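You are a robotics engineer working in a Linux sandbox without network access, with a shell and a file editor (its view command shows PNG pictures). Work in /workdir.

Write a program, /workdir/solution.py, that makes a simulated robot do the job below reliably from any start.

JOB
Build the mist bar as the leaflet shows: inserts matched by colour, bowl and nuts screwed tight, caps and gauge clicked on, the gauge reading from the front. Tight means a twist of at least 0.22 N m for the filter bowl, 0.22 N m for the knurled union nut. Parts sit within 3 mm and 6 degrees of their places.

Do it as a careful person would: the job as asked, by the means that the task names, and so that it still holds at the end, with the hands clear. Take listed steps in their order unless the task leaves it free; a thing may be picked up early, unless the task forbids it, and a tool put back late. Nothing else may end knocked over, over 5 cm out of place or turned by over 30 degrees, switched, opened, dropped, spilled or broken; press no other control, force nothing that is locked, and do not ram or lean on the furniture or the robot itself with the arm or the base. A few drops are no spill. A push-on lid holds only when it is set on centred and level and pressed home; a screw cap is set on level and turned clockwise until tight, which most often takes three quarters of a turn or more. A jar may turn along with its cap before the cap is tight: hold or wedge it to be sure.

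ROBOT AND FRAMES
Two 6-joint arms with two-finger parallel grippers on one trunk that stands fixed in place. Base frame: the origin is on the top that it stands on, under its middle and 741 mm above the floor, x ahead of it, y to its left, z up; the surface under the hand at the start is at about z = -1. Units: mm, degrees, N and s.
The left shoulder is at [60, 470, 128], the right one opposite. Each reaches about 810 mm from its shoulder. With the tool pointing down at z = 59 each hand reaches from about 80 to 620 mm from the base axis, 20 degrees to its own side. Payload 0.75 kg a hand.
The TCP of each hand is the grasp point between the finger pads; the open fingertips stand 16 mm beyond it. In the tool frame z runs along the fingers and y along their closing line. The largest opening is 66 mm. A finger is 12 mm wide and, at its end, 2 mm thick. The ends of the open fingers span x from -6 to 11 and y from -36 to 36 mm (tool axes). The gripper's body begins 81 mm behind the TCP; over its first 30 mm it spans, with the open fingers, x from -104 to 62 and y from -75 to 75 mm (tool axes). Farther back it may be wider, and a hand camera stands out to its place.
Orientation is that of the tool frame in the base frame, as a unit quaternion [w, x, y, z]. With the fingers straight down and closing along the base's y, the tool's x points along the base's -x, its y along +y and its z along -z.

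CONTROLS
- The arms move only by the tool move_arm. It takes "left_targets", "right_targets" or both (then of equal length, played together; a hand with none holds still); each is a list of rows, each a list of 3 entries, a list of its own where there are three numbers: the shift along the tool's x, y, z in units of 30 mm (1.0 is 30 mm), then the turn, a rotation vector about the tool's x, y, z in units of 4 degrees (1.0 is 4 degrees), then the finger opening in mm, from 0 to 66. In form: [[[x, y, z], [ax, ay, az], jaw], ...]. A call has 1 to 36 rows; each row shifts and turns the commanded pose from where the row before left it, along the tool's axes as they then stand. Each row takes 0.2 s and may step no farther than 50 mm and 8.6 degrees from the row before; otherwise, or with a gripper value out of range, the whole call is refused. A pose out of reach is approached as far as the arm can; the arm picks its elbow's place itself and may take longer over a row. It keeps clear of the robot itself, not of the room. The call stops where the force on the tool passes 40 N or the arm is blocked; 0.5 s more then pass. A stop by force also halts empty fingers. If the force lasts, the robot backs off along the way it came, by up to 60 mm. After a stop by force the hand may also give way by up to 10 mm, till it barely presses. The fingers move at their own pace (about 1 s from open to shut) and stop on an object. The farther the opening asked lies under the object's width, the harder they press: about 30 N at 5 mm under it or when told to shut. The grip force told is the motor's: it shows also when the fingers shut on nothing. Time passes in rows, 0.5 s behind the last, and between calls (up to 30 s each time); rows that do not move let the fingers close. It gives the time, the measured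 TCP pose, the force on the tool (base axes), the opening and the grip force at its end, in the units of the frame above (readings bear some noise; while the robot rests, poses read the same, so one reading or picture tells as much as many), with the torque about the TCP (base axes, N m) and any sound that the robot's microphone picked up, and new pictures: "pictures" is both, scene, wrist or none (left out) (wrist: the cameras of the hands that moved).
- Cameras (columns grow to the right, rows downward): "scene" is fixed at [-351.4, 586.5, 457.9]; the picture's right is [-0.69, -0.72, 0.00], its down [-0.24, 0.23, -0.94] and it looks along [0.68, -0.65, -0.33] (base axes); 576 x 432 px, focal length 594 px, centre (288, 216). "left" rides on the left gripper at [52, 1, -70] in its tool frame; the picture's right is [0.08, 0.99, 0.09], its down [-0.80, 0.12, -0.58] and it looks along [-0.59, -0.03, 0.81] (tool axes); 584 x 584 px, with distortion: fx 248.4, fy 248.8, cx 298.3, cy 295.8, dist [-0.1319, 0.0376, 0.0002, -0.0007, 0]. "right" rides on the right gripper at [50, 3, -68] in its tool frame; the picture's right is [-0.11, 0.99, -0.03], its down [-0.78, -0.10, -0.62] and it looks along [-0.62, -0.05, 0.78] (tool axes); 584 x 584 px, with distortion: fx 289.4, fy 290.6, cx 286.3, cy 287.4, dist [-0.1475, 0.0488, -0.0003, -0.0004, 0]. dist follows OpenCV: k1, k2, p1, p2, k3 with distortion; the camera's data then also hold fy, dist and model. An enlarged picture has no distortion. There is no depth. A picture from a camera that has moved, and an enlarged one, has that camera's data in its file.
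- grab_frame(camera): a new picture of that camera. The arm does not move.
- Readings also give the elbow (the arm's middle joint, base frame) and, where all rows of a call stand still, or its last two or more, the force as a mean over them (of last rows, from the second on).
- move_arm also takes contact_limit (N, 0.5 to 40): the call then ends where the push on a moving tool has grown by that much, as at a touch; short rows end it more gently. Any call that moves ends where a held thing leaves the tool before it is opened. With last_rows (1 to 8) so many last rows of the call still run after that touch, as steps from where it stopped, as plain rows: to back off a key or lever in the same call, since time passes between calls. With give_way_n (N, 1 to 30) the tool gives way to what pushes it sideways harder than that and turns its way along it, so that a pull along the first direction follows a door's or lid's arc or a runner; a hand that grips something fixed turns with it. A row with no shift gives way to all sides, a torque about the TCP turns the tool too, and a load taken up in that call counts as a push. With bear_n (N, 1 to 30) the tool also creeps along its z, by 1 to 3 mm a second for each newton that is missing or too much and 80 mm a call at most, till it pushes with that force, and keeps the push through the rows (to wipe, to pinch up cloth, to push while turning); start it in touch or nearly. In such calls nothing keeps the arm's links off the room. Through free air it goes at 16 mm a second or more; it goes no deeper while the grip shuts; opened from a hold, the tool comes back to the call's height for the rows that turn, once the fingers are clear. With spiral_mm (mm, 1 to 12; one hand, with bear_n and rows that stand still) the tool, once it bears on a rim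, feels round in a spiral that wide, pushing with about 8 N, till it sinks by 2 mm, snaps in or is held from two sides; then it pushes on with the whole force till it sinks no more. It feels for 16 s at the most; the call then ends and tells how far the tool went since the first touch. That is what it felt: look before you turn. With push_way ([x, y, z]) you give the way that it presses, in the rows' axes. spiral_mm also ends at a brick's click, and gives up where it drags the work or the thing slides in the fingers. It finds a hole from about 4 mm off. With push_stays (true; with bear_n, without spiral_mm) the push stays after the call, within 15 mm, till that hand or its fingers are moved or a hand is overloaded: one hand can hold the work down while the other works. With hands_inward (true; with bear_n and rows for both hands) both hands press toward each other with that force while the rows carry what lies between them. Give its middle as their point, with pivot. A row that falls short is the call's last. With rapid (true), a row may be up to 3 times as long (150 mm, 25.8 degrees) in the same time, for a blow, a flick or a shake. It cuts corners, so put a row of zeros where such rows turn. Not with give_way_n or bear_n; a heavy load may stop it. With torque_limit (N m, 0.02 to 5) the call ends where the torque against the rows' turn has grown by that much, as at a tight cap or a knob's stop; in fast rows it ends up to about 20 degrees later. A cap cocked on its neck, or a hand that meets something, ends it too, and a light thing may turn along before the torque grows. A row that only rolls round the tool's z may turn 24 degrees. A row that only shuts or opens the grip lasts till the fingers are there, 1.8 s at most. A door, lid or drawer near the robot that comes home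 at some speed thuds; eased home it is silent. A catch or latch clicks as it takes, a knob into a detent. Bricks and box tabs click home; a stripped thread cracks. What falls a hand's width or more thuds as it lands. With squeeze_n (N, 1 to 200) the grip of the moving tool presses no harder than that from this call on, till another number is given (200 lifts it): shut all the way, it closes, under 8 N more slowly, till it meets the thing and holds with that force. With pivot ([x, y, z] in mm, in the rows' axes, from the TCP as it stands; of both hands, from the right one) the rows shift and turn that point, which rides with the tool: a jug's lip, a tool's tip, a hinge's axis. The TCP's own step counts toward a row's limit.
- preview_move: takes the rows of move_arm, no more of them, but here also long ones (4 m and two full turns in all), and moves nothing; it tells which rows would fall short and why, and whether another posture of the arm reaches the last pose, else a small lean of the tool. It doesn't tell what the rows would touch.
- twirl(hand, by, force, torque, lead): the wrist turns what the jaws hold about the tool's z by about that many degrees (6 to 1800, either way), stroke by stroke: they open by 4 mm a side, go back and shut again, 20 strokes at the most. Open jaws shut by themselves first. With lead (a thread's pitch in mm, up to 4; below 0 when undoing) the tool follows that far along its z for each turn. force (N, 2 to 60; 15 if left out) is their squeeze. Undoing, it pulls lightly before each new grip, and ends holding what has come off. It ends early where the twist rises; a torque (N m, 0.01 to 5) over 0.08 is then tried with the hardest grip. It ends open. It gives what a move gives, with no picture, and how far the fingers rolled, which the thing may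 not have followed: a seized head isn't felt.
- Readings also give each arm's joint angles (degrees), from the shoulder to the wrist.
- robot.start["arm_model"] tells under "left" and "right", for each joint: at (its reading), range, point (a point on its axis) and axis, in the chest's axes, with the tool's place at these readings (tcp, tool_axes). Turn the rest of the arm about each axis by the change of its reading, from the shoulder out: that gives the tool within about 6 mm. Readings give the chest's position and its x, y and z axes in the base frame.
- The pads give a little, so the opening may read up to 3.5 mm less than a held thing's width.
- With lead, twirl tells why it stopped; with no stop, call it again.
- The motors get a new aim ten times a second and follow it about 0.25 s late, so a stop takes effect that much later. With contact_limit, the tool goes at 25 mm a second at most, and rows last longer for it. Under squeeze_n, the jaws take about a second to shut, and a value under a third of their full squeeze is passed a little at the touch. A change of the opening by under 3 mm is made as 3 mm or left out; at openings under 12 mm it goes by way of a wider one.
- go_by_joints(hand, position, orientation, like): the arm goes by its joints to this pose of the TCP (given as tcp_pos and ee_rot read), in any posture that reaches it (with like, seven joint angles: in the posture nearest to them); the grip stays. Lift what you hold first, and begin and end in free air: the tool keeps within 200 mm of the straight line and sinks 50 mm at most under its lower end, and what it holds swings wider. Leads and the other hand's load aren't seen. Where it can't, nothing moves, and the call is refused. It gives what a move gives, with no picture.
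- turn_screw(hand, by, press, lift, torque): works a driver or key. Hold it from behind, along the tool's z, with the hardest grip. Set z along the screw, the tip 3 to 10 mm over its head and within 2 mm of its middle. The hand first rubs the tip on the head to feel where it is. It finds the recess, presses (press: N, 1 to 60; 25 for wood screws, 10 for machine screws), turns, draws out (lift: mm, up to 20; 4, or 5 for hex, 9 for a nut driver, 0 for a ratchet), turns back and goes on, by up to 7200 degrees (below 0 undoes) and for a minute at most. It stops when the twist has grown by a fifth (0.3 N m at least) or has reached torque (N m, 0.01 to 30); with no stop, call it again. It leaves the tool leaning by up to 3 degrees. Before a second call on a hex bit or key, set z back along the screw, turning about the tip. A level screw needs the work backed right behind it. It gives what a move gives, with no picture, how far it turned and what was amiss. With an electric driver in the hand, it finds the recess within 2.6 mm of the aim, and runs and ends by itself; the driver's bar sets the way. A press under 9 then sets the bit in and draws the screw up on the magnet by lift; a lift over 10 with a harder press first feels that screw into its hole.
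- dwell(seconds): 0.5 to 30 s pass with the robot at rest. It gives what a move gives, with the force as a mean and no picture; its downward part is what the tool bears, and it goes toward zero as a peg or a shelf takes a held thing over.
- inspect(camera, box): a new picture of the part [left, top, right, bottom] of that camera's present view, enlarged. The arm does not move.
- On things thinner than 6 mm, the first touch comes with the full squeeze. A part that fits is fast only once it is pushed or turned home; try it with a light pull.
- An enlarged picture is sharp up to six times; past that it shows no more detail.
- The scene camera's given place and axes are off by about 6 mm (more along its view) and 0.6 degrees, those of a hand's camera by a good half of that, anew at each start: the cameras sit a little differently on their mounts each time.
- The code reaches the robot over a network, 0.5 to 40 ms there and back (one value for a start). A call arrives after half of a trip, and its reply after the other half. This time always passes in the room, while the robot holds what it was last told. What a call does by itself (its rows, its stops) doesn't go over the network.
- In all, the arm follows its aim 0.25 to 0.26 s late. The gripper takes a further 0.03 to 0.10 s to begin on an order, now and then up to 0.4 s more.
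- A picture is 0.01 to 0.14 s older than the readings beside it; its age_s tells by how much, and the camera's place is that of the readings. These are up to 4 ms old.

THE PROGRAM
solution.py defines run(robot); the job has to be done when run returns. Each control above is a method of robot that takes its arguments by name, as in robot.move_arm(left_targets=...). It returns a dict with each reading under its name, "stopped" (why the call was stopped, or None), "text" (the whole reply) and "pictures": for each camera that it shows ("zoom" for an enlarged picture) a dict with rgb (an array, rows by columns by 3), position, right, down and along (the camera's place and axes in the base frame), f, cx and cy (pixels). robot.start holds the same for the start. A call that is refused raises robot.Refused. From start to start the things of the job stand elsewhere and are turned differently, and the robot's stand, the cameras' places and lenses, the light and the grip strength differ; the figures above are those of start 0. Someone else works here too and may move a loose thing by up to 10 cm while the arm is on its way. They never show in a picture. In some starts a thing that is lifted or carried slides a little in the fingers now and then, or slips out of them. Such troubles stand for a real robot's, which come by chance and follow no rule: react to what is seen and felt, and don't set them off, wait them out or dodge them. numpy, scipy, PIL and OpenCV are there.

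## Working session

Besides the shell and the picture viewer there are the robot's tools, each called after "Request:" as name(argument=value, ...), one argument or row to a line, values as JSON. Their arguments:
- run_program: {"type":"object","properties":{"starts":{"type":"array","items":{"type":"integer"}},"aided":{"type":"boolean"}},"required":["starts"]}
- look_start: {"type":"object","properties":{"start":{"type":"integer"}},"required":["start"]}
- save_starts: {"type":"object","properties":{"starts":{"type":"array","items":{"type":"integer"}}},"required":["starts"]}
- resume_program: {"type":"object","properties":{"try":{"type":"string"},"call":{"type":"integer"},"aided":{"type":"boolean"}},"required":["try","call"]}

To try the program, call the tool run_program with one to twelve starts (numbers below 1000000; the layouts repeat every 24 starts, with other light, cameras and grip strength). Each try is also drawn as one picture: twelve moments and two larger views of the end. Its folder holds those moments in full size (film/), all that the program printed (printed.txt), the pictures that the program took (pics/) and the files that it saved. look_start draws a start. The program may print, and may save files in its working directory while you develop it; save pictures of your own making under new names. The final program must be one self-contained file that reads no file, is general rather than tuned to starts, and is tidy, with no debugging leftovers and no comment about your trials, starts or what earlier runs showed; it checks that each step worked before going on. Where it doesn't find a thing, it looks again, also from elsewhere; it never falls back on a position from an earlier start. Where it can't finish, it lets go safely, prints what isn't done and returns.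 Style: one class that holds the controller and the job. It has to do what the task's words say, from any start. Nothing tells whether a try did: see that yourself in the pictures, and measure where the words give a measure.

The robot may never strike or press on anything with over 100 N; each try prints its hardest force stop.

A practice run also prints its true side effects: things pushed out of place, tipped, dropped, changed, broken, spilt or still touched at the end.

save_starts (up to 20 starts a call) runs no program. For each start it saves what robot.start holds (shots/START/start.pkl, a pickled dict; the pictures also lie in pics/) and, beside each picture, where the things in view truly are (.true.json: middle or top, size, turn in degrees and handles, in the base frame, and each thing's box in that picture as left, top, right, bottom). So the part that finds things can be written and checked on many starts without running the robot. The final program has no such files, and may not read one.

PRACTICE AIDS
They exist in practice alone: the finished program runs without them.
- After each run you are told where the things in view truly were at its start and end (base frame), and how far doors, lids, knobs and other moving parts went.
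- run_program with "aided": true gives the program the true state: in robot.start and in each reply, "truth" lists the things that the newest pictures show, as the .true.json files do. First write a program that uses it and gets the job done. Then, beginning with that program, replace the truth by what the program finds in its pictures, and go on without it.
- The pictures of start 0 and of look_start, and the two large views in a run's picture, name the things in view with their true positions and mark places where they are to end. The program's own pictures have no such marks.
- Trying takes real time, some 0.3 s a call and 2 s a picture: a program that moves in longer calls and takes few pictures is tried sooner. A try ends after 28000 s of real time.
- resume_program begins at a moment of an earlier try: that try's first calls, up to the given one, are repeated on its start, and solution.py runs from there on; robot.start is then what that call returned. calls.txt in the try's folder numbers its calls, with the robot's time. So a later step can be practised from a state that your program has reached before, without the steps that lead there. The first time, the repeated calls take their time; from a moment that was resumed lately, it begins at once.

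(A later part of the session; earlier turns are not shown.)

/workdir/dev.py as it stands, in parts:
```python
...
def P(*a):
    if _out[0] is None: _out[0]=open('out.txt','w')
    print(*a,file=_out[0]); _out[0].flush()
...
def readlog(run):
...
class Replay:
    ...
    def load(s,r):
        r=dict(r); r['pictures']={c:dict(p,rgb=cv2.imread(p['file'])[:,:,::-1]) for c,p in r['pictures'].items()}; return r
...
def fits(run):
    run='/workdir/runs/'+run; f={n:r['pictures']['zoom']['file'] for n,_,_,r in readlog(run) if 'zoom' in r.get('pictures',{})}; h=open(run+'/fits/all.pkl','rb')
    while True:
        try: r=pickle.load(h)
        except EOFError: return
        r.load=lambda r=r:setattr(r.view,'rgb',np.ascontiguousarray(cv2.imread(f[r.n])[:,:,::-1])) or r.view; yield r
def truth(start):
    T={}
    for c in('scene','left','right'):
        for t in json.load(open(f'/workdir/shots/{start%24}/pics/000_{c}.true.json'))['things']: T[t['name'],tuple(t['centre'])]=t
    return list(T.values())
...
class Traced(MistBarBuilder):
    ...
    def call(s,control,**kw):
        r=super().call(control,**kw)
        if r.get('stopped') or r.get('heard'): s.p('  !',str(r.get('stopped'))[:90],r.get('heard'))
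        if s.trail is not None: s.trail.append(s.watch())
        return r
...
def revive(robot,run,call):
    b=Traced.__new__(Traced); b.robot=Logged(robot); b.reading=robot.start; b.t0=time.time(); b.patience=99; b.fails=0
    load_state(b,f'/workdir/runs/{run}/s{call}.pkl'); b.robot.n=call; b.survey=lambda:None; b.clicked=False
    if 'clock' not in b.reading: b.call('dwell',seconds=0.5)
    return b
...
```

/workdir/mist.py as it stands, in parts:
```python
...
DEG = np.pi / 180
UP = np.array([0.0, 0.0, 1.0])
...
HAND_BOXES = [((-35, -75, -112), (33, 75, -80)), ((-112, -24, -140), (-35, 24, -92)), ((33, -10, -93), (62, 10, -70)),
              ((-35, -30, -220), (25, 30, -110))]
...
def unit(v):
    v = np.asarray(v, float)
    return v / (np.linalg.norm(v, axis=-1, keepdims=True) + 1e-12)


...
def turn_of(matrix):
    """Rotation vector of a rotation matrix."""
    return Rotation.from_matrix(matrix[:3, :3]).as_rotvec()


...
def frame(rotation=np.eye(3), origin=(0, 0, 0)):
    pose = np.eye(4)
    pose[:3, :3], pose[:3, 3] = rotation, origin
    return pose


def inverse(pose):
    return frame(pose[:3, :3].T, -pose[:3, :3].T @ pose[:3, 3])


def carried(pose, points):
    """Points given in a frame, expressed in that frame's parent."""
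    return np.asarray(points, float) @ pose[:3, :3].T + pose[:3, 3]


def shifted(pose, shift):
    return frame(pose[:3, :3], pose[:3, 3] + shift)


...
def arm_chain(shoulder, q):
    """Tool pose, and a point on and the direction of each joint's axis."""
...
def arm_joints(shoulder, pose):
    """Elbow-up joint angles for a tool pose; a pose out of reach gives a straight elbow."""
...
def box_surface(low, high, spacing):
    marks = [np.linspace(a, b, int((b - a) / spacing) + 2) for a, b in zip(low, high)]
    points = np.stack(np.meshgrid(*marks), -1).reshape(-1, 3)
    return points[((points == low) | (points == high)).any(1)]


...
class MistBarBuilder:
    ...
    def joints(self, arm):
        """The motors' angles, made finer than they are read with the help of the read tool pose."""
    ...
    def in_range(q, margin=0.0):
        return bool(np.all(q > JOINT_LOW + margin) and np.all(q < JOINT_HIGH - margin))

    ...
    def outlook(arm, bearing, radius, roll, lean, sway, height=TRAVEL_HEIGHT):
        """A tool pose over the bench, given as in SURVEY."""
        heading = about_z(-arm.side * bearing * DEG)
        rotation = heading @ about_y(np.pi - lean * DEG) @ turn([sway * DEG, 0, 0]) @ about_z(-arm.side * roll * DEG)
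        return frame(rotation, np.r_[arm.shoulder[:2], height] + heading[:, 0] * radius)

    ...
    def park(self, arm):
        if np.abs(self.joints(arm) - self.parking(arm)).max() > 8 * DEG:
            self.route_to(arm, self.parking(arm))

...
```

View /workdir/viz/m.png

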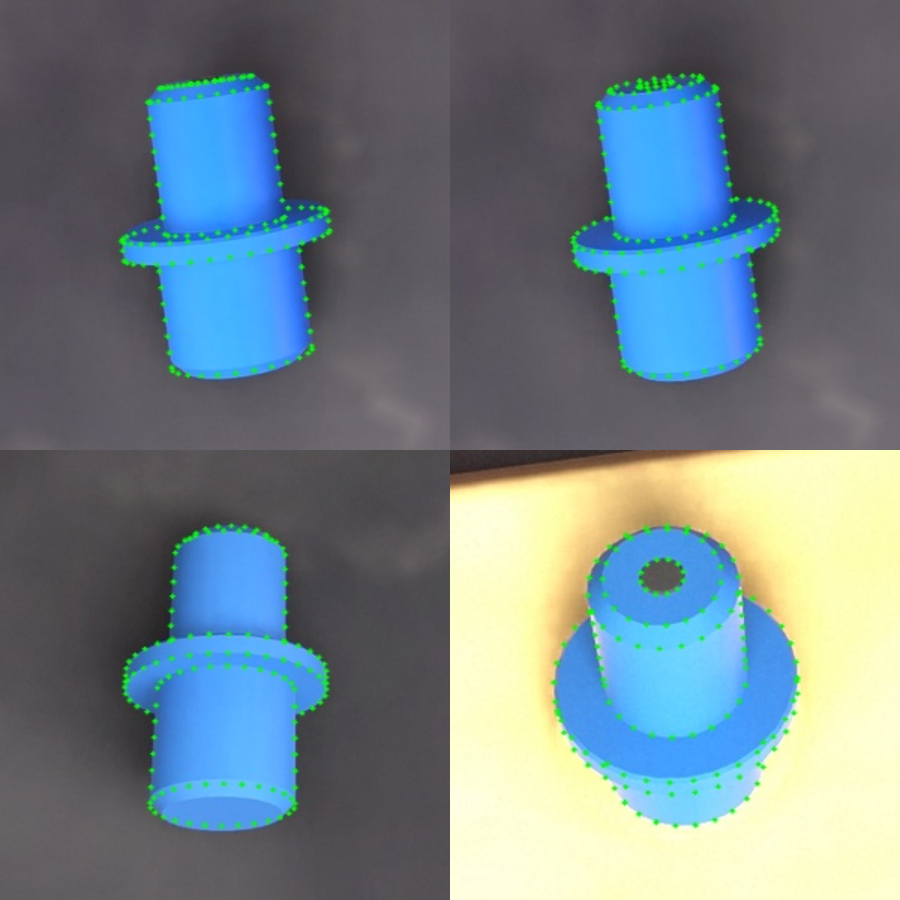

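```bash
cd /workdir && python3 - <<'E'
import sys; sys.path.insert(0,'.')
from dev import *
for run,ns in (('049_start51',(273,276,278)),('049_start52',(285,286,290)),('049_start48',(267,270,273))):
    L=readlog('/workdir/runs/'+run)
    for n,name,kw,r in L:
        if n in ns:
            print(run,n,r['stopped'],r['right_joint angles'],r['right_elbow'],r['right_tcp_pos']); print('   ',r['text'][:300].replace('\n',' | '))
E
python3 - <<'E'
import pickle,glob
f=sorted(glob.glob('/workdir/shots/*/start.pkl'))[0]
s=pickle.load(open(f,'rb'))
print(s['arm_model']['right'])
E
```

```text
049_start51 273 None [-19.2, -34.8, 0.0, 153.4, 14.9, 58.3, 108.1] [-56.1, -429.9, 408.1] [220.3, -479.7, 70.5]
    clock: 439.6 | left_tcp_pos: [317.5, 464.0, 334.9] | left_ee_rot: [-0.005, 0.011, 0.999, -0.033] | left_force: [6.6, -0.5, 5.5] | left_wrist_torque: [0.06, -0.23, 0.06] | left_opening: 66.0 | left_gripper_force: 0.0 | left_joint angles: [-1.6, -15.5, 0.0, 85.8, 4.0, 110.4, -1.6] | left_elbow: [37.0, 469.0, 433.0] | r
049_start51 276 None [-20.8, -32.9, 0.0, 156.4, 17.1, 53.4, 104.3] [-45.9, -430.1, 412.0] [219.2, -479.7, 53.3]
    clock: 442.2 | left_tcp_pos: [317.5, 464.0, 334.9] | left_ee_rot: [-0.005, 0.011, 0.999, -0.033] | left_force: [7.7, -0.2, 4.9] | left_wrist_torque: [0.06, -0.24, 0.06] | left_opening: 66.0 | left_gripper_force: 0.1 | left_joint angles: [-1.6, -15.5, 0.0, 85.8, 4.0, 110.4, -1.6] | left_elbow: [37.0, 469.0, 433.0] | r
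049_start51 278 None [-21.4, -33.0, 0.0, 156.5, 18.2, 53.8, 102.7] [-46.1, -429.0, 411.9] [218.4, -478.1, 53.6]
    clock: 444.3 | left_tcp_pos: [317.5, 464.0, 334.9] | left_ee_rot: [-0.005, 0.011, 0.999, -0.033] | left_force: [6.5, 0.0, 5.1] | left_wrist_torque: [-0.01, -0.23, 0.06] | left_opening: 66.0 | left_gripper_force: 0.0 | left_joint angles: [-1.6, -15.5, 0.0, 85.8, 4.0, 110.4, -1.6] | left_elbow: [37.0, 469.0, 433.0] | r
049_start52 285 None [34.7, -16.7, 0.0, 151.6, -25.7, 49.9, -62.7] [35.9, -486.2, 432.9] [243.4, -423.2, 32.1]
    clock: 448.9 | left_tcp_pos: [320.7, 477.1, 336.0] | left_ee_rot: [0.002, 0.0, 1.0, 0.006] | left_force: [1.6, 0.0, -4.3] | left_wrist_torque: [-0.09, -0.15, 0.0] | left_opening: 65.7 | left_gripper_force: 0.0 | left_joint angles: [-1.0, -15.3, 0.0, 85.3, -0.8, 109.8, -1.3] | left_elbow: [38.0, 470.0, 433.0] | right_
049_start52 286 None [35.1, -15.1, 0.0, 152.2, -26.4, 48.0, -61.1] [42.8, -482.1, 433.0] [243.1, -421.9, 24.8]
    clock: 450.4 | left_tcp_pos: [320.7, 477.1, 336.0] | left_ee_rot: [0.002, 0.0, 1.0, 0.006] | left_force: [1.3, -0.5, -3.7] | left_wrist_torque: [-0.05, -0.13, 0.0] | left_opening: 65.7 | left_gripper_force: 0.1 | left_joint angles: [-1.0, -15.3, 0.0, 85.3, -0.8, 109.8, -1.3] | left_elbow: [38.0, 470.0, 433.0] | right
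049_start52 290 None [35.1, -15.1, 0.0, 152.2, -26.4, 48.0, -61.1] [42.8, -482.1, 433.0] [243.0, -421.9, 24.8]
    clock: 453.3 | left_tcp_pos: [320.7, 477.1, 336.0] | left_ee_rot: [0.002, 0.0, 1.0, 0.006] | left_force: [1.0, 0.0, -3.7] | left_wrist_torque: [-0.07, -0.09, 0.01] | left_opening: 65.7 | left_gripper_force: 0.0 | left_joint angles: [-1.0, -15.3, 0.0, 85.3, -0.8, 109.8, -1.3] | left_elbow: [38.0, 470.0, 433.0] | right
049_start48 267 None [101.7, -22.8, 0.0, 155.5, -48.0, 74.6, -35.9] [73.0, -530.0, 428.1] [177.5, -332.5, 93.4]
    clock: 412.7 | left_tcp_pos: [313.1, 472.2, 331.5] | left_ee_rot: [-0.023, 0.018, 0.999, -0.013] | left_force: [6.8, -0.6, 4.0] | left_wrist_torque: [0.04, -0.27, 0.0] | left_opening: 63.7 | left_gripper_force: 0.1 | left_joint angles: [-1.5, -15.2, 0.0, 86.2, 1.4, 111.7, -3.2] | left_elbow: [39.1, 469.1, 433.0] | ri
049_start48 270 None [101.4, -15.9, 0.0, 157.8, -50.4, 68.2, -29.7] [64.8, -493.9, 433.0] [177.8, -331.1, 65.3]
    clock: 415.4 | left_tcp_pos: [313.1, 472.2, 331.5] | left_ee_rot: [-0.023, 0.018, 0.999, -0.013] | left_force: [6.7, 1.2, 3.3] | left_wrist_torque: [0.08, -0.24, 0.03] | left_opening: 63.7 | left_gripper_force: 0.2 | left_joint angles: [-1.5, -15.2, 0.0, 86.2, 1.4, 111.7, -3.2] | left_elbow: [39.1, 469.1, 433.0] | ri
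049_start48 273 None [100.6, -16.0, 0.0, 157.9, -50.0, 67.6, -30.9] [65.2, -495.1, 432.9] [177.9, -332.2, 63.8]
    clock: 418.0 | left_tcp_pos: [313.1, 472.2, 331.5] | left_ee_rot: [-0.023, 0.018, 0.999, -0.013] | left_force: [6.2, -0.6, 4.5] | left_wrist_torque: [0.05, -0.28, 0.06] | left_opening: 63.7 | left_gripper_force: 0.1 | left_joint angles: [-1.5, -15.2, 0.0, 86.2, 1.4, 111.7, -3.2] | left_elbow: [39.1, 469.1, 433.0] | r
{'at': [37.71, -3.98, 0.0, 81.97, -0.11, 102.71, 37.56], 'range': [[-175.0, 175.0], [-104.0, 70.0], [0.0, 0.0], [2.0, 178.0], [-175.0, 175.0], [-105.0, 126.0], [-175.0, 175.0]], 'point': [[60.0, -470.0, -48.0], [60.0, -470.0, 0.0], [60.0, -470.0, 0.0], [90.5, -446.4, 303.4], [245.3, -326.7, 345.0], [322.7, -266.9, 365.8], [321.8, -267.9, 261.1]], 'axis': [[0.0, 0.0, 1.0], [-0.6116, 0.7911, 0.0], [0.0, 0.0, 0.0], [-0.6116, 0.7911, 0.0], [0.7738, 0.5983, 0.208], [-0.6113, 0.7914, -0.0019], [-0.0086, -0.009, -0.9999]], 'slides': [False, False, False, False, False, False, False], 'tcp': [321.0, -268.7, 166.1], 'tool_axes': [[-1.0, -0.0013, 0.0078], [-0.0013, 1.0, -0.009], [-0.0078, -0.009, -0.9999]]}
```

```bash
cd /workdir && cat src/30_motion* dev.py
```

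```text
class MistBarBuilder:
    """The controller of the two arms and the job that it does."""

    def __init__(self, robot):
        self.robot = robot
        self.reading = robot.start
        self.arms = {hand: self.describe_arm(hand) for hand in HANDS}
        self.forget_aims()
        self.survey_views = []
        self.matches = {}
        self.landmarks = np.zeros((0, 3))
        self.table = 0.0
        self.scale = 1.0
        self.necks, self.boards, self.fixtures = [], [], []
        self.parts = [Record(kind=kind, tone=tone, pose=None, neck=None, stuck=False)
                      for kind in TONES for tone in TONES[kind]]
        self.misses, self.clicked = [], False
        self.cells = PLAN_CORNER + CELL * np.dstack(np.meshgrid(*map(np.arange, PLAN_SIZE)))
        self.on_boards = np.zeros(PLAN_SIZE[::-1], bool)
        self.dice = np.random.default_rng(0).standard_normal((2000, 7))

    # ------------------------------------------------------------------ arms

    def describe_arm(self, hand):
        start = self.robot.start
        model, picture = start["arm_model"][hand], start["pictures"][hand]
        mirror = np.sign(model["axis"][0][2])
        shoulder = np.round(np.add(model["point"][1], start["chest position"]))
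        arm = Record(name=hand, shoulder=shoulder, side=np.sign(shoulder[1]), lens=picture, jaw=66.0, load=None,
                     grip=None, signs=np.array([mirror, 1, 1, mirror, 1, mirror]),
                     terms=np.zeros(len(CALIBRATION_SPREAD)))
        axes = Rotation.from_matrix(np.array([picture["right"], picture["down"], picture["along"]]).T).as_matrix()
        arm.mount = inverse(arm_chain(shoulder, self.joints(arm))[0]) @ frame(axes, picture["position"])
        return arm

    def other(self, arm):
        return self.arms["left" if arm.name == "right" else "right"]

    def joints(self, arm):
        """The motors' angles, made finer than they are read with the help of the read tool pose."""
        q = np.array(self.reading[arm.name + "_joint angles"])[JOINTS] * DEG * arm.signs
        rotation = Rotation.from_quat(np.roll(self.reading[arm.name + "_ee_rot"], -1)).as_matrix()
        pose = arm_chain(arm.shoulder, q)[0]
        error = np.r_[self.reading[arm.name + "_tcp_pos"] - pose[:3, 3], turn_of(rotation @ pose[:3, :3].T)]
        weight = np.array([1 / 70] * 3 + [1] * 3)
        jacobian = arm_jacobian(arm.shoulder, q, pose[:3, 3]) * weight[:, None]
        return q + np.linalg.solve(jacobian.T @ jacobian + np.eye(6), jacobian.T @ (error * weight))

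    @staticmethod
    def joint_error(arm, q):
        """How far the links stand from the motors' angles: fixed offsets and sag under their weight."""
        pose, points, axes = arm_chain(arm.shoulder, q)
        reach = pose[:3, 3] - 110 * pose[:3, 2] - points[1:5]
        lever = (axes[1:5, 0] * reach[:, 1] - axes[1:5, 1] * reach[:, 0]) / 300
        return arm.terms[:6] + np.r_[0, arm.terms[6:10] * lever, 0]

    def tool_at(self, arm, q):
        """The true tool pose at these motor angles."""
        return arm_chain(arm.shoulder, q + self.joint_error(arm, q))[0]

    def tool(self, arm):
        return self.tool_at(arm, self.joints(arm))

    def camera_at(self, arm, q):
        return self.tool_at(arm, q) @ arm.mount @ frame(turn(arm.terms[13:]), arm.terms[10:13])

    def motors_for(self, arm, pose):
        """Motor angles that truly bring the tool to a pose."""
        q = arm_joints(arm.shoulder, pose)
        return q - self.joint_error(arm, q - arm.terms[:6])

    @staticmethod
    def in_range(q, margin=0.0):
        return bool(np.all(q > JOINT_LOW + margin) and np.all(q < JOINT_HIGH - margin))

    def opening(self, arm):
        return self.reading[arm.name + "_opening"]

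    def push_on(self, arm):
        """The upward force on the tool."""
        return self.reading[arm.name + "_force"][2]

    def call(self, control, **arguments):
        reply = getattr(self.robot, control)(**arguments)
        if "clock" in reply:
            self.reading = reply
            self.clicked |= "snap" in str(reply.get("heard"))
        return reply

    @staticmethod
    def burden(arm, q):
        """For each joint, how much more of the arm's weight it bears than with the arm drawn in."""
        lever = np.linalg.norm((carried(arm_chain(arm.shoulder, q)[0], (0, 0, -110)) - arm.shoulder)[:2])
        return np.eye(6)[1] * (lever / 300 - 0.75)

    def friction(self, arm, q):
        return FRICTION + BURDEN_FRICTION * self.burden(arm, q)

    def rows_for(self, arm, aims):
        """The rows of move_arm that lead from the present aim through these, with steps that are too long split up."""
        poses = [arm_chain(arm.shoulder, q - BURDEN_DROOP * self.burden(arm, q))[0] for q in [arm.aim, *aims]]
        rows = []
        for last, pose in zip(poses, poses[1:]):
            shift, twist = carried(inverse(last), pose[:3, 3]), turn_of(inverse(last) @ pose)
            count = int(max(np.linalg.norm(shift) / 49, np.linalg.norm(twist) / (8.5 * DEG))) + 1
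            rows += [[(turn(-twist * k / count) @ shift / count / 30).round(6).tolist(),
                      (twist / count / (4 * DEG)).round(6).tolist(), float(arm.jaw)] for k in range(count)]
        return rows

    def play(self, arm, aims, free=True, **options):
        """Aim the motors at these angles in turn. Returns why the move was stopped, or None.

        In free air each joint ends within its friction of the aim, which keeps the aim's estimate true.
        """
        rows, start, expected = self.rows_for(arm, aims), self.tool(arm), self.joints(arm)
        for first in range(0, len(rows), 36):
            stopped = self.call("move_arm", **{arm.name + "_targets": rows[first:first + 36]}, **options)["stopped"]
            if stopped:
                self.forget_aims()
                if arm.load and "left the tool" in stopped:
                    self.lose_load(arm)
                return stopped
        for aim in aims:
            band = self.friction(arm, aim)
            expected = np.clip(expected, aim - band, aim + band)
        trust = np.interp(np.linalg.norm(self.tool(arm)[:3, 3] - start[:3, 3]), (0, 100), (0.3, 0.7))
        arm.aim = aims[-1] + free * trust * (self.joints(arm) - expected)
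        return None

    def forget_aims(self):
        """At the start and after a stop, the arms are commanded to where they stand."""
        for arm in self.arms.values():
            arm.aim = self.joints(arm) + BURDEN_DROOP * self.burden(arm, self.joints(arm))

    def paced(self, arm, corners, speed):
        """Motor angles, one set a row, along a path in joint space, eased in and out."""
        corners = np.array(corners)
        cost = [0.0]
        for a, b in zip(corners[:-1], corners[1:]):
            middle = (a + b) / 2
            rate = arm_jacobian(arm.shoulder, middle, arm_chain(arm.shoulder, middle)[0][:3, 3]) @ (b - a)
            cost.append(cost[-1] + max(np.linalg.norm(rate[:3]) / speed, np.linalg.norm(rate[3:]) / (7 * DEG),
                                       np.abs(b - a).max() / (10 * DEG), 1e-6))
        steps = np.r_[0.4, np.ones(max(0, int(np.ceil(cost[-1] - 1.3)))), 0.6, 0.3] if cost[-1] > 0.4 else np.ones(1)
        marks = np.cumsum(steps) / steps.sum() * cost[-1]
        return list(np.array([np.interp(marks, cost, column) for column in corners.T]).T)

    def swing(self, arm, goals, speed=40.0):
        """Move along straight lines in joint space through these motor angles."""
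        corners = [self.joints(arm)]
        for goal in goals:
            count = int(np.abs(goal - corners[-1]).max() / (3 * DEG)) + 2
            corners += list(np.linspace(corners[-1], goal, count)[1:])
        self.follow(arm, self.paced(arm, corners, speed) + [goals[-1]])

    def follow(self, arm, path, **options):
        """Move through motor angles, each joint's aim leading by as much as its friction holds it back.
        Returns whether a limit among the options ended the move."""
        last = self.joints(arm)
        lead, aims = arm.aim - last, []
        for q in path:
            band = self.friction(arm, q)
            lead = np.clip(lead + band * (q - last) / (0.08 * DEG), -band, band)
            aims += [q + lead] if aims or len(path) == 1 else [last + lead, q + lead]
            last = q
        stopped = aims and self.play(arm, aims, **options)
        if stopped and not options:
            raise RuntimeError(f"the {arm.name} arm was stopped")
        return bool(stopped)

    def line(self, arm, start, goal, step):
        """Motor angles along a straight line of the tool, with shorter steps at its end."""
        shift, twist = goal[:3, 3] - start[:3, 3], turn_of(goal[:3, :3] @ start[:3, :3].T)
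        count = int(max(np.linalg.norm(shift) / step, np.linalg.norm(twist) / (5 * DEG)))
        marks = np.cumsum(np.r_[np.ones(count), 0.7, 0.4, 0.2])
        return [self.motors_for(arm, frame(turn(twist * part) @ start[:3, :3], start[:3, 3] + shift * part))
                for part in marks / marks[-1]]

    def glide(self, arm, goal, step=15.0):
        self.follow(arm, self.line(arm, self.tool(arm), goal, step))

    def settle(self, arm, goal, point=(0, 0, 0), across=0.6, along=1.5, tries=8):
        """Nudge the joints till a point that rides with the tool is where the goal pose has it.
        Gives up where the arm doesn't follow, rather than lean on what holds it."""
        tolerance, strain = np.array([across, across, along] + [1.2 * DEG] * 3), np.zeros(3)
        for tries_left in range(tries, -1, -1):
            q, pose = self.joints(arm), self.tool(arm)
            miss = carried(goal, point) - carried(pose, point)
            error = np.r_[miss, turn_of(goal[:3, :3] @ pose[:3, :3].T)] / tolerance
            if max(np.hypot(*error[:2]), *np.abs(error[2:])) < 1:
                return True
            strain += miss * (tries_left < tries)
            if not tries_left or self.push_on(arm) > 22 or np.linalg.norm(strain) > 20:
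                return False
            slope = arm_jacobian(arm.shoulder, q, carried(pose, point)) / tolerance[:, None] * DEG
            self.follow(arm, [q + np.linalg.solve(slope.T @ slope + 0.2 * np.eye(6), slope.T @ error) * DEG])

    def set_jaw(self, arm, opening):
        arm.jaw = float(np.clip(opening, 0, 66))
        self.play(arm, [arm.aim] * 3, free=False)

    @staticmethod
    def outlook(arm, bearing, radius, roll, lean, sway, height=TRAVEL_HEIGHT):
        """A tool pose over the bench, given as in SURVEY."""
        heading = about_z(-arm.side * bearing * DEG)
        rotation = heading @ about_y(np.pi - lean * DEG) @ turn([sway * DEG, 0, 0]) @ about_z(-arm.side * roll * DEG)
        return frame(rotation, np.r_[arm.shoulder[:2], height] + heading[:, 0] * radius)

    # ------------------------------------------------------------------ pictures

    def snap(self, arm, points=None):
        """An enlarged picture of a hand's camera that holds these points, or of all ahead of the fingers."""
        lens, q = arm.lens, self.joints(arm)
        size = np.array(lens["rgb"].shape[1::-1])
        low, high = np.array([-0.85, -1.3]), np.array([0.85, 0.4])
        if points is not None:
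            flat = project(Record(pose=self.camera_at(arm, q), focal=1.0, centre=0.0), points)
            low, high = np.clip(flat.min(0), -1.6, 1.6), np.clip(flat.max(0), -1.6, 1.6)
        corners = np.array(list(product(*zip(low, high))))
        square = (corners ** 2).sum(1, keepdims=True)
        pixels = corners * (1 + lens["dist"][0] * square + lens["dist"][1] * square ** 2) * lens["f"]
        pixels += [lens["cx"], lens["cy"]]
        first = np.clip(pixels.min(0), 0, size - 60)
        box = np.r_[first, np.clip(pixels.max(0), first + 60, size)]
        picture = self.call("inspect", camera=arm.name, box=[int(v) for v in box])["pictures"]["zoom"]
        return Record(arm=arm, q=q, pose=self.camera_at(arm, q), tool=self.tool_at(arm, q), jaw=self.opening(arm),
                      rgb=np.ascontiguousarray(picture["rgb"], np.uint8), focal=float(picture["f"]),
                      centre=np.array([picture["cx"], picture["cy"]]) - 0.5, held=[])
"""development wrapper: logging, state saving, offline replay"""
import os
os.environ['OPENBLAS_NUM_THREADS']='1'; os.environ['OMP_NUM_THREADS']='1'
import pickle, time, glob, json, sys
from mist import *
np.set_printoptions(precision=2,suppress=True,linewidth=200)
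_out=[None]
def P(*a):
    if _out[0] is None: _out[0]=open('out.txt','w')
    print(*a,file=_out[0]); _out[0].flush()
class Logged:
    def __init__(s,robot):
        s._r=robot; s.start=robot.start; s.Refused=robot.Refused; s.f=open('log.pkl','wb'); s.n=0; s.rec('start',{},robot.start)
    def rec(s,name,kw,r):
        d={k:v for k,v in r.items() if k!='pictures'}
        d['pictures']={c:{k:v for k,v in p.items() if k!='rgb'} for c,p in r.get('pictures',{}).items()}
        pickle.dump((s.n,name,kw,d),s.f); s.f.flush()
    def __getattr__(s,name):
        def f(**kw):
            s.n+=1
            try: r=getattr(s._r,name)(**kw)
            except s.Refused as e:
                s.rec(name,kw,{'refused':str(e)}); raise
            s.rec(name,kw,r); return r
        return f
def readlog(run):
    L=[];f=open(run+'/log.pkl','rb')
    while True:
        try: L.append(pickle.load(f))
        except Exception: break
    cnt={}
    for n,name,kw,r in L:
        for c,p in r.get('pictures',{}).items():
            if c not in cnt: cnt[c]=iter(sorted(glob.glob(f'{run}/pics/*_{c}.png'),key=lambda x:int(os.path.basename(x).split('_')[0])))
            p['file']=next(cnt[c],None)
    return L
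class Diverged(BaseException): pass
class Replay:
    class Refused(Exception): pass
    def __init__(s,run,strict=False):
        s.L=readlog(run); s.n=0; s.start=s.load(s.L[0][3]); s.strict=strict
    def load(s,r):
        r=dict(r); r['pictures']={c:dict(p,rgb=cv2.imread(p['file'])[:,:,::-1]) for c,p in r['pictures'].items()}; return r
    def __getattr__(s,name):
        def f(**kw):
            s.n+=1
            if s.n>=len(s.L) or s.L[s.n][1]!=name: raise Diverged(s.n)
            if 'refused' in s.L[s.n][3]: raise s.Refused(s.L[s.n][3]['refused'])
            return s.load(s.L[s.n][3])
        return f
def fits(run):
    run='/workdir/runs/'+run; f={n:r['pictures']['zoom']['file'] for n,_,_,r in readlog(run) if 'zoom' in r.get('pictures',{})}; h=open(run+'/fits/all.pkl','rb')
    while True:
        try: r=pickle.load(h)
        except EOFError: return
        r.load=lambda r=r:setattr(r.view,'rgb',np.ascontiguousarray(cv2.imread(f[r.n])[:,:,::-1])) or r.view; yield r
def truth(start):
    T={}
    for c in('scene','left','right'):
        for t in json.load(open(f'/workdir/shots/{start%24}/pics/000_{c}.true.json'))['things']: T[t['name'],tuple(t['centre'])]=t
    return list(T.values())
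def save_state(b,path,views=False):
    d={k:v for k,v in b.__dict__.items() if k not in('robot','reading','cells') and not callable(v)}
    if not views: d['survey_views']=[]; d['matches']={}
    pickle.dump(d,open(path,'wb'))
def load_state(b,path):
    b.__dict__.update(pickle.load(open(path,'rb'))); b.cells=PLAN_CORNER+CELL*np.dstack(np.meshgrid(*map(np.arange,PLAN_SIZE)))
    if getattr(b,'boards',0): b.on_boards=b.floor(np.dstack([b.cells,b.cells[...,0]*0]))>b.table
def extra(r): return {k:v for k,v in r.items() if not k.startswith(('left_','right_','chest','left joints','right joints')) and k not in('text','pictures','truth','clock') and v is not None}
def resumed(robot,state,cls=None):
    b=(cls or MistBarBuilder).__new__(cls or MistBarBuilder); b.robot=Logged(robot); b.dice=np.random.default_rng(0).standard_normal((2000,7)); load_state(b,state)
    b.call('dwell',seconds=0.5)
    return b
def cube(c,r): return np.array(c)+np.array([[1,0,0],[-1,0,0],[0,1,0],[0,-1,0],[0,0,1],[0,0,-1]])*r*1.2
def F(v,d=1): return ','.join(f'{x:.{d}f}' for x in np.ravel(v))
class Traced(MistBarBuilder):
    def p(s,*a): P(s.robot.n,*a)
    def fit(s,things,views,freedom,reaches=(6.,2.),hiding=()):
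        who=sys._getframe(1).f_code.co_name; t=things[0]; m=s.middle(t); ax=t.pose[:3,2].copy()
        sc=super().fit(things,views,freedom,reaches,hiding)
        s.last_scores.append(sc)
        if who not in('take_stock','find_bar','weigh','refit','score'): s.report(who,things,views,hiding,m,ax,sc)
        return sc
    last_scores=[]
    def refit(s,t,view,trials,*a):
        who=sys._getframe(1).f_code.co_name.replace('fit_on_neck','fitted'); m=s.middle(t); ax=t.pose[:3,2].copy(); Traced.last_scores=[]
        ok=super().refit(t,view,trials,*a); L=s.last_scores; k=int(np.argmax([a-b[3] for a,b in zip(L,trials)]))
        s.report(who,[t],[view],s.neighbours(t),m,ax,L[k],f'#{k} [{F(L[:3],2)}'+(f' {max(L[3:]):.2f}' if L[3:] else '')+']'+('' if ok else ' NO')); return ok
    def report(s,who,things,views,hiding,m,ax,sc,more=''):
            t=things[0]
            v=views[-1]; R=v.tool[:3,:3]
            s.p(' ',who.replace('measure_',''),t.kind,f'{sc:.2f} d',F((s.middle(t)-m)@R),'r',F(np.cross(ax,t.pose[:3,2])@R[:,:2]/DEG),'at',F(t.pose[:3,3]),more)
            sys.path.insert(0,'/workdir/tools'); from draw import draw
            os.makedirs('fits',exist_ok=True); k=0
            while os.path.exists(f'fits/{s.robot.n}_{k}.jpg'): k+=1
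            cv2.imwrite(f'fits/{s.robot.n}_{k}.jpg',draw(s,v,things,hiding,size=300,margin=1.5))
            lite=lambda T:[Record(kind=t.kind,pose=t.pose.copy(),tone=getattr(t,'tone',None)) for t in T]
            pickle.dump(Record(n=s.robot.n,who=who,scale=s.scale,score=sc,things=lite(things),hiding=lite(hiding),view=Record(**{a:b for a,b in vars(v).items() if a in('pose','tool','jaw','focal','centre','held')})),open('fits/all.pkl','ab'))
    def call(s,control,**kw):
        r=super().call(control,**kw)
        if r.get('stopped') or r.get('heard'): s.p('  !',str(r.get('stopped'))[:90],r.get('heard'))
        if s.trail is not None: s.trail.append(s.watch())
        return r
    trail=None
    def press(s,arm,goal,*a,**k):
        s.watch=lambda:f'{s.tool(arm)[2,3]-goal[2,3]:.1f}/{s.push_on(arm):.0f}'; s.trail=[s.watch()]
        try: return super().press(arm,goal,*a,**k)
        finally: s.p('  press',' '.join(s.trail),'xy',F(s.tool(arm)[:2,3]-goal[:2,3])); s.trail=None
    def stroke(s,arm,part,neck,tilt,spins,drags):
        q=s.joints(arm)[5]; s.watch=lambda:((s.joints(arm)[5]-q)/DEG,s.twist_on(arm,part),np.linalg.norm((carried(s.tool(arm),PINCH)-neck.pose[:3,3])[:2]),s.opening(arm)); s.trail=[s.watch()]
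        spin,most=super().stroke(arm,part,neck,tilt,spins,drags); T=np.array(s.trail); s.trail=None
        if most>.15 or spin>spins[1]+2*DEG: s.p('  tighten',' '.join(f'{a:.0f}/{t:.2f}' for a,t,_,_ in T[-14:]),f'drift {T[:,2].max():.1f} o {T[0,3]}>{T[-1,3]} drag {np.median(drags):.2f}')
        return spin,most
    def settle(s,arm,goal,point=(0,0,0),**kw):
        ok=super().settle(arm,goal,point,**kw)
        if not ok: s.p('  unsettled',sys._getframe(1).f_code.co_name,F(carried(s.tool(arm),point)-carried(goal,point)),F(turn_of(s.tool(arm)@inverse(goal))/DEG),'F',F(s.reading[arm.name+'_force'],0))
        return ok
    def close_on(s,arm,part,*a):
        try: return super().close_on(arm,part,*a)
        finally:
            if sys._getframe(1).f_code.co_name=='pick': s.p('  shut',f'{s.opening(arm)-s.width(part):.1f}',s.reading[arm.name+'_gripper_force'])
    def plan_move(s,part,neck):
        t=time.process_time(); m=super().plan_move(part,neck)
        s.p('  plan',m.arm.name,f'{wrapped(np.arctan2(m.grip[0,2],m.grip[2,2])-np.pi)/DEG:.0f}','' if m.last else F(m.goal[:3,3],0),f'{time.process_time()-t:.0f}s'); return m
    def read_needle(s,view,g):
        a=g.pose[:3,0].copy(); ok=super().read_needle(view,g); s.p('  needle',ok,f'{np.cross(a,g.pose[:3,0])[2]/DEG:.1f} off {np.cross(s.seat_of(g,s.necks[1])[:3,0],g.pose[:3,0])[2]/DEG:.1f}'); return ok
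    def plan_strokes(s,*a):
        r=super().plan_strokes(*a); s.p('  strokes',r[0].name,r[1],F(r[2]/DEG,0)); return r
    def take_stock(s,*a):
        parts=s.parts; miss=[p for p in parts if p.pose is None]; super().take_stock(*a)
        s.p('stock',len(miss),'missing',[p.kind for p in parts if p.pose is None],[f'{p.kind} {F(s.middle(p),0)} t{np.arccos(p.pose[2,2].clip(-1,1))/DEG:.0f}' for p in miss if p.pose is not None and (len(miss)<16 or p.pose[2,2]<.9)])
    def survey(s):
        super().survey(); s.p('survey scale',f'{s.scale:.3f} table {s.table:.1f} necks',F(s.necks[0].pose[:3,3]),F(s.necks[4].pose[:3,3]),[k.tone for k in s.necks[2:]],f'{time.time()-s.t0:.0f}s')
    until=0
    def do_step(s,kind,neck):
        if len(s.steps_left())<=s.until: save_state(s,f's{s.robot.n}.pkl'); raise Halt()
        save_state(s,f's{s.robot.n}.pkl'); s.p('STEP',kind,[k is neck for k in s.necks].index(True),f'{time.time()-s.t0:.0f}s')
        try: return super().do_step(kind,neck)
        except Exception as e:
            s.p('SETBACK',repr(e)); s.fails+=1
            if type(e) not in(RuntimeError,LookupError): P(0,'TRACE',__import__('traceback').format_exc()[-700:].replace('\n',' | ')); raise Halt()
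            if s.fails>s.patience: raise Halt()
            raise
    def recover(s,kind,neck):
        save_state(s,f's{s.robot.n}.pkl')
        try: super().recover(kind,neck); s.p('recovered',[p.kind for p in neck.parts])
        except Exception as e:
            s.p('SETBACK',repr(e),'in recover'); s.fails+=1
            if type(e) not in(RuntimeError,LookupError): P(0,'TRACE',__import__('traceback').format_exc()[-700:].replace('\n',' | ')); raise Halt()
            if s.fails>s.patience: raise Halt()
            raise
class Halt(BaseException): pass
def revive(robot,run,call):
    b=Traced.__new__(Traced); b.robot=Logged(robot); b.reading=robot.start; b.t0=time.time(); b.patience=99; b.fails=0
    load_state(b,f'/workdir/runs/{run}/s{call}.pkl'); b.robot.n=call; b.survey=lambda:None; b.clicked=False
    if 'clock' not in b.reading: b.call('dwell',seconds=0.5)
    return b
def near_truth(b,arm,place,r=40):
    T=b.robot.grab_frame(camera=arm.name).get('truth'); T=T if isinstance(T,list) else sum(T.values(),[])
    return ' '.join(f"{t['name'].split()[-1]}:{F(t['centre'],0)}" for t in T if 'centre' in t and np.linalg.norm(np.array(t['centre'][:2])-place[:2])<r)
def go(robot,resume=None,patience=99,prep=None,until=0):
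    b=revive(robot,*resume) if resume else Traced(Logged(robot))
    b.t0=time.time(); b.patience=patience; b.fails=0
    b.until=until
    if prep: prep(b)
    try: b.build()
    except Halt: pass
    finally: b.p('END',len(b.steps_left()) if b.necks else '-',f'{time.time()-b.t0:.0f}s clock',b.reading['clock']); save_state(b,'end.pkl')
class Clumsy(Traced):
    """opens the fingers on the way, to practise picking things up again"""
    drops=(); pending=False; open_from=None
    def screw(s,*a): pass
    def pick(s,part,move):
        super().pick(part,move)
        if part.kind in s.drops and move.last: s.drops.remove(part.kind); s.pending=True
    def rows_for(s,arm,aims):
        rows=super().rows_for(arm,aims)
        if s.open_from is not None:
            for r in rows[s.open_from:]: r[2]=min(66.,s.width(arm.load)+10)
        return rows
    def play(s,arm,aims,*a,**k):
        if s.pending and arm.load and len(aims)>6:
            s.pending=False; s.open_from=1+s.robot.n%3; super().play(arm,aims[:s.open_from+3],*a,**k); s.open_from=None
            s.p('  ! DROP',arm.load.kind,F(s.tool(arm)[:3,3],0)); s.lose_load(arm)
        return super().play(arm,aims,*a,**k)
def clumsy(robot,drops=None,resume=None,patience=14,until=0):
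    b=revive(robot,*resume) if resume else Clumsy(Logged(robot)); b.__class__=Clumsy
    b.t0=time.time(); b.patience=patience; b.fails=0; b.until=until
    if drops is not None: b.drops=list(drops)
    try: b.build()
    except Halt: pass
    finally: b.p('END',len(b.steps_left()) if b.necks else '-',f'{time.time()-b.t0:.0f}s clock',b.reading['clock']); save_state(b,'end.pkl')
```

```bash
cd /workdir
cat > solution.py <<'E'
import sys; sys.path.insert(0,'/workdir')
from dev import *
def run(robot):
    b=revive(robot,'049_start51',280); arm=b.arms['right']; rng=np.random.default_rng(1); out=[]
    b.call('dwell',seconds=0.5)
    here=arm_chain(arm.shoulder,b.joints(arm))[0]
    while len(out)<400:
        pose=b.outlook(arm,rng.uniform(-20,80),rng.uniform(110,260),rng.uniform(-160,160),rng.uniform(-50,50),rng.uniform(-30,30),height=rng.uniform(15,120))
        q=arm_joints(arm.shoulder,pose)
        if not b.in_range(q): continue
        mid=shifted(pose,unit((pose[:3,3]-arm.shoulder)*(1,1,0))*110+UP*20)
        rows=[]
        for a,c in ((here,shifted(here,np.array([110,0,20.]))),(shifted(here,np.array([110,0,20.])),mid),(mid,pose)):
            rows.append([(carried(inverse(a),c[:3,3])/30).tolist(),(turn_of(inverse(a)@c)/(4*DEG)).tolist(),34.])
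        try: r=robot.preview_move(right_targets=rows)
        except robot.Refused as e: r={'text':'REF '+str(e)}
        out.append((pose,q,{k:v for k,v in r.items() if k!='pictures'}))
    pickle.dump(out,open('pv.pkl','wb'))
E
cp solution.py exp/selfclear.py
```

```text
(no output)
```

Request:
resume_program(
  try="049_start51",
  call=280,
)

```text
start 51: the program ran to its end; ended at 462 s after 401 calls; force stops 0; side effects: none; picture: runs/050_start51/film.png
truly, at the start (base frame, mm): filter seal middle [205.0, 285.0, 15.0], turned -132.0 degrees; filter screen middle [416.0, 227.0, 22.0], turned 12.0 degrees; flow insert middle [346.0, -413.0, 15.0], turned 35.0 degrees; riser tube middle [351.0, -81.0, 27.0], turned 106.0 degrees; flow insert middle [289.0, -304.0, 15.0], turned -118.0 degrees; riser tube middle [243.0, -147.0, 0.0], turned 20.0 degrees; flow insert middle [318.0, -359.0, 15.0], turned -82.0 degrees; riser tube middle [304.0, -562.0, 27.0], turned 3.0 degrees; filter bowl middle [307.0, 264.0, 26.0], turned -19.0 degrees; pressure gauge middle [304.0, 93.0, 10.0], turned 78.0 degrees; knurled union nut middle [401.0, -252.0, 11.0], turned -157.0 degrees; mist cap middle [345.0, -277.0, 12.0], turned -165.0 degrees; knurled union nut middle [434.0, -313.0, 11.0], turned 150.0 degrees; mist cap middle [372.0, -341.0, 12.0], turned -91.0 degrees; knurled union nut middle [447.0, -364.0, 11.0], turned 102.0 degrees; mist cap middle [387.0, -397.0, 12.0], turned -63.0 degrees
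truly, at the end (base frame, mm): filter seal middle [251.0, 40.0, 47.0], turned 143.0 degrees; filter screen middle [250.0, 41.0, 73.0], turned -27.0 degrees; flow insert middle [230.0, -477.0, 1.0], turned -17.0 degrees; riser tube middle [351.0, -81.0, 27.0], turned 106.0 degrees; flow insert middle [289.0, -304.0, 15.0], turned -118.0 degrees; riser tube middle [243.0, -147.0, 0.0], turned 20.0 degrees; flow insert middle [318.0, -359.0, 15.0], turned -82.0 degrees; riser tube middle [304.0, -562.0, 27.0], turned 3.0 degrees; filter bowl middle [251.0, 40.0, 89.0], turned 10.0 degrees; pressure gauge middle [304.0, 93.0, 10.0], turned 78.0 degrees; knurled union nut middle [401.0, -252.0, 11.0], turned -157.0 degrees; mist cap middle [345.0, -277.0, 12.0], turned -165.0 degrees; knurled union nut middle [434.0, -313.0, 11.0], turned 150.0 degrees; mist cap middle [372.0, -341.0, 12.0], turned -91.0 degrees; knurled union nut middle [447.0, -364.0, 11.0], turned 102.0 degrees; mist cap middle [387.0, -397.0, 12.0], turned -63.0 degrees
```

```bash
cd /workdir && python3 - <<'E'
import sys; sys.path.insert(0,'.')
from dev import *
import re
O=pickle.load(open('runs/050_start51/pv.pkl','rb'))
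print(O[0][2].keys())
C=Counter(re.sub(r'[-\d.]+','#',o[2]['text'])[:400] for o in O)
for k,v in C.most_common(8): print(v,repr(k))
print([o[2]['text'] for o in O if 'itself' in o[2]['text'] or 'own' in o[2]['text']][:2])
E
```

```text
dict_keys(['stopped', 'text', 'every row is in reach'])
180 'every row is in reach'
138 'right hand would fall short: row #, # (row #: joint # at its end (# is at the shoulder); short by # mm and # degrees; another posture of the arm reaches the last pose)'
23 "right hand would fall short: row # (row #: the arm would meet the robot's body; short by # mm and # degrees; no clear posture reaches the last pose from here; it does with the tool turned by [#, #, #] degrees about the base axes)"
22 'right hand would fall short: row #, # (row #: joint # at its end (# is at the shoulder); short by # mm and # degrees; no clear posture reaches the last pose from here; it does with the tool turned by [#, #, #] degrees about the base axes)'
19 "right hand would fall short: row # (row #: the arm would meet the robot's body; short by # mm and # degrees; no clear posture reaches the last pose from here)"
17 'right hand would fall short: row #, # (row #: joint # at its end (# is at the shoulder); short by # mm and # degrees; no clear posture reaches the last pose from here)'
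1 'right hand would fall short: row # (row #: joint # at its end (# is at the shoulder); short by # mm and # degrees; no clear posture reaches the last pose from here)'
[]
```

```bash
cd /workdir && python3 - <<'E'
import sys; sys.path.insert(0,'.')
from dev import *
import re
O=pickle.load(open('runs/050_start51/pv.pkl','rb'))
sh=np.array([60,-470,128.])
def feats(q):
    tool,J,_=arm_chain(sh,q)
    pts=carried(tool,np.vstack([box_surface(*b,10) for b in HAND_BOXES]))
    a,b=J[1],J[2]; u=unit(b-a)
    t=np.clip((pts-a)@u,0,305); du=np.linalg.norm(pts-a-np.outer(t,u),axis=1).min()
    ds=np.linalg.norm(pts-sh,axis=1).min()
    low=pts[pts[:,2]<190]
    dax=np.linalg.norm(low[:,:2]-sh[:2],axis=1).min() if len(low) else 300
    ax=carried(tool,np.outer(np.linspace(-200,0,21),UP)); 
    return q[2]/DEG,du,ds,dax,np.linalg.norm(ax-sh,axis=1).min()
X=[];y=[]
for p,q,r in O:
    if 'every' in r['text']: y.append(0)
    elif 'body' in r['text']: y.append(1)
    else: continue
    X.append(feats(q))
X=np.array(X);y=np.array(y)
for k,n in enumerate('elbow upper shoulder axis toolaxis'.split()):
    print(n,'bad',np.percentile(X[y==1,k],[0,5,25,50,75,95,100]).round(),'ok',np.percentile(X[y==0,k],[0,5,25,50,75,95,100]).round())
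for j in ([-21.4, -33.0, 156.5, 18.2, 53.8, 102.7],[35.1, -15.1, 152.2, -26.4, 48.0, -61.1],[100.6, -16.0, 157.9, -50.0, 67.6, -30.9]): print(np.round(feats(np.array(j)*DEG)))
print(X[y==1][np.argsort(-X[y==1][:,2])][:12].round())
print(X[y==0][np.argsort(X[y==0][:,2])][:12].round())
E
```

```text
elbow bad [137. 139. 148. 162. 166. 169. 170.] ok [110. 115. 128. 138. 150. 162. 169.]
upper bad [  2.   9.  32.  62.  91. 110. 118.] ok [ 35.  66. 110. 129. 161. 190. 207.]
shoulder bad [  4.   9.  32.  62.  91. 128. 136.] ok [ 35.  66. 114. 141. 179. 229. 253.]
axis bad [  2.   3.  23.  56.  82. 123. 126.] ok [ 22.  57. 107. 138. 180. 229. 287.]
toolaxis bad [ 83.  87. 107. 122. 135. 145. 158.] ok [105. 122. 157. 190. 222. 258. 272.]
[156.  67.  67.  64. 147.]
[152. 108. 108. 108. 183.]
[158.  78.  78.  77. 153.]
[[137. 108. 136. 125. 130.]
 [139.  94. 129. 113. 131.]
 [140. 117. 129. 126. 133.]
 [139. 103. 127. 111. 130.]
 [139. 110. 127. 112. 135.]
 [140. 118. 124. 124. 158.]
 [141. 105. 112.  99. 131.]
 [143.  95. 102.  98. 144.]
 [146.  93.  97.  82. 130.]
 [166.  94.  94.  79. 130.]
 [147.  92.  92.  91. 137.]
 [148.  89.  89.  87. 138.]]
[[156.  35.  35.  29. 149.]
 [157.  36.  36.  24. 116.]
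 [160.  42.  43.  22. 105.]
 [156.  43.  48.  26. 116.]
 [159.  52.  53.  36. 105.]
 [160.  56.  56.  41. 128.]
 [154.  59.  59.  57. 140.]
 [156.  63.  63.  51. 126.]
 [150.  65.  66.  63. 166.]
 [152.  66.  66.  65. 180.]
 [165.  67.  67.  67. 138.]
 [151.  71.  71.  57. 122.]]
```

```bash
cd /workdir && cat > tools/t_self.py <<'E'
import sys; sys.path.insert(0,'/workdir')
from dev import *
HP=np.vstack([box_surface(*b,12) for b in HAND_BOXES])
for run in sorted(glob.glob('/workdir/runs/04[3-9]_start*')):
    if not os.path.exists(run+'/log.pkl'): continue
    L=readlog(run); best={}
    for n,name,kw,r in L:
        for h,s in (('left',1),('right',-1)):
            if h+'_targets' in kw and h+'_joint angles' in r:
                tool=frame(Rotation.from_quat(np.roll(r[h+'_ee_rot'],-1)).as_matrix(),r[h+'_tcp_pos'])
                d=np.linalg.norm(carried(tool,HP)-(60,470*s,128),axis=1).min()
                best.setdefault('d',[]).append((round(d),r[h+'_joint angles'][3],n))
    if best: print(os.path.basename(run),min(best['d']),max(best['d'],key=lambda x:x[1]))
E
python3 tools/t_self.py; python3 - <<'E'
import sys; sys.path.insert(0,'/workdir')
from dev import *
out=[]
for s in range(24):
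    try: T=truth(s)
    except Exception as e: continue
    for t in T:
        if any(k in t['name'] for k in ('seal','screen','insert','riser','bowl','gauge','nut','cap')):
            c=np.array(t['centre'][:2]); out.append((round(min(np.linalg.norm(c-(60,470)),np.linalg.norm(c-(60,-470)))),s,t['name']))
print(sorted(out)[:12])
E
```

```text
043_start25 (211, 132.6, 688) (212, 134.4, 689)
043_start26 (98, 153.4, 273) (99, 154.6, 274)
043_start27 (172, 136.8, 80) (172, 141.2, 76)
043_start28 (114, 151.2, 263) (114, 151.2, 263)
043_start29 (209, 121.9, 58) (212, 131.5, 73)
043_start38 (120, 148.9, 916) (120, 151.1, 917)
044_start28 (174, 137.4, 849) (174, 141.6, 847)
045_start50 (180, 128.9, 74) (180, 130.3, 75)
045_start53 (202, 133.3, 85) (203, 134.3, 86)
046_start30 (141, 145.7, 68) (141, 145.7, 68)
046_start31 (88, 154.1, 516) (88, 154.3, 517)
046_start33 (102, 149.1, 491) (121, 154.0, 69)
046_start34 (179, 138.5, 87) (179, 139.6, 88)
046_start35 (128, 145.8, 70) (128, 145.8, 70)
046_start36 (103, 148.7, 99) (103, 150.1, 102)
046_start37 (199, 123.5, 58) (199, 123.5, 58)
046_start39 (161, 140.7, 66) (161, 142.0, 67)
046_start40 (123, 150.0, 78) (123, 151.1, 79)
046_start41 (133, 141.5, 89) (135, 153.1, 67)
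046_start74 (98, 153.0, 345) (98, 154.4, 346)
046_start77 (116, 150.2, 364) (116, 150.2, 364)
047_start41 (115, 146.6, 118) (115, 147.8, 124)
048_start30 (136, 148.4, 91) (136, 148.4, 91)
048_start37 (105, 151.7, 563) (106, 154.5, 565)
048_start42 (122, 147.5, 354) (122, 148.9, 356)
048_start43 (106, 153.8, 66) (109, 155.8, 68)
048_start44 (133, 146.6, 536) (133, 146.6, 536)
048_start45 (125, 149.9, 511) (125, 150.0, 512)
048_start46 (123, 148.9, 508) (123, 149.0, 506)
048_start47 (79, 156.4, 489) (79, 156.4, 489)
049_start48 (78, 157.6, 324) (78, 158.0, 274)
049_start49 (198, 135.3, 381) (198, 135.3, 381)
049_start51 (67, 156.5, 278) (69, 156.7, 286)
049_start52 (106, 152.6, 346) (106, 152.6, 346)
049_start56 (95, 154.5, 275) (95, 154.5, 275)
049_start62 (164, 141.9, 80) (173, 143.8, 77)
049_start64 (123, 151.1, 69) (123, 151.2, 72)
049_start65 (115, 150.5, 275) (134, 153.5, 68)
[(140, 23, 'riser tube'), (149, 7, 'riser tube'), (153, 8, 'flow insert'), (159, 2, 'flow insert'), (159, 9, 'riser tube'), (163, 12, 'filter seal'), (170, 16, 'filter seal'), (171, 13, 'riser tube'), (173, 4, 'flow insert'), (174, 2, 'filter seal'), (175, 7, 'filter seal'), (177, 5, 'flow insert')]
```

```bash
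cd /workdir && cat > solution.py <<'E'
import sys; sys.path.insert(0,'/workdir')
from dev import *
def run(robot):
    b=revive(robot,'049_start51',280); arm=b.arms['right']; rng=np.random.default_rng(2); out=[]
    b.park(arm)
    def ask(q):
        q0=b.joints(arm); pose=arm_chain(arm.shoulder,q)[0]
        qm=arm_joints(arm.shoulder,shifted(pose,unit((carried(pose,(0,0,-200))-arm.shoulder)*(1,1,0))*90+UP*20))
        Ps=[arm_chain(arm.shoulder,x)[0] for x in np.linspace(q0,qm,5)]+[pose]
        rows=[[(carried(inverse(a),c[:3,3])/30).tolist(),(turn_of(inverse(a)@c)/(4*DEG)).tolist(),34.] for a,c in zip(Ps,Ps[1:])]
        try: return robot.preview_move(right_targets=rows)['text']
        except robot.Refused as e: return 'REF '+str(e)
    for j in ([-21.4, -33.0, 156.5, 18.2, 53.8, 102.7],[35.1, -15.1, 152.2, -26.4, 48.0, -61.1],[100.6, -16.0, 157.9, -50.0, 67.6, -30.9]):
        pose=arm_chain(arm.shoulder,np.array(j)*DEG)[0]
        for dz in (10,0,-10,-25): P(j,dz,ask(arm_joints(arm.shoulder,shifted(pose,UP*dz)))[:150])
    while len(out)<700:
        pose=b.outlook(arm,rng.uniform(-20,80),rng.uniform(120,220),rng.uniform(-165,165),rng.uniform(-35,45),rng.uniform(-25,25),height=rng.uniform(15,120))
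        q=arm_joints(arm.shoulder,pose)
        if not b.in_range(q) or q[2]<135*DEG: continue
        out.append((pose,q,{'text':ask(q)}))
    pickle.dump(out,open('pv.pkl','wb'))
E
cp solution.py exp/selfclear.py
```

```text
(no output)
```

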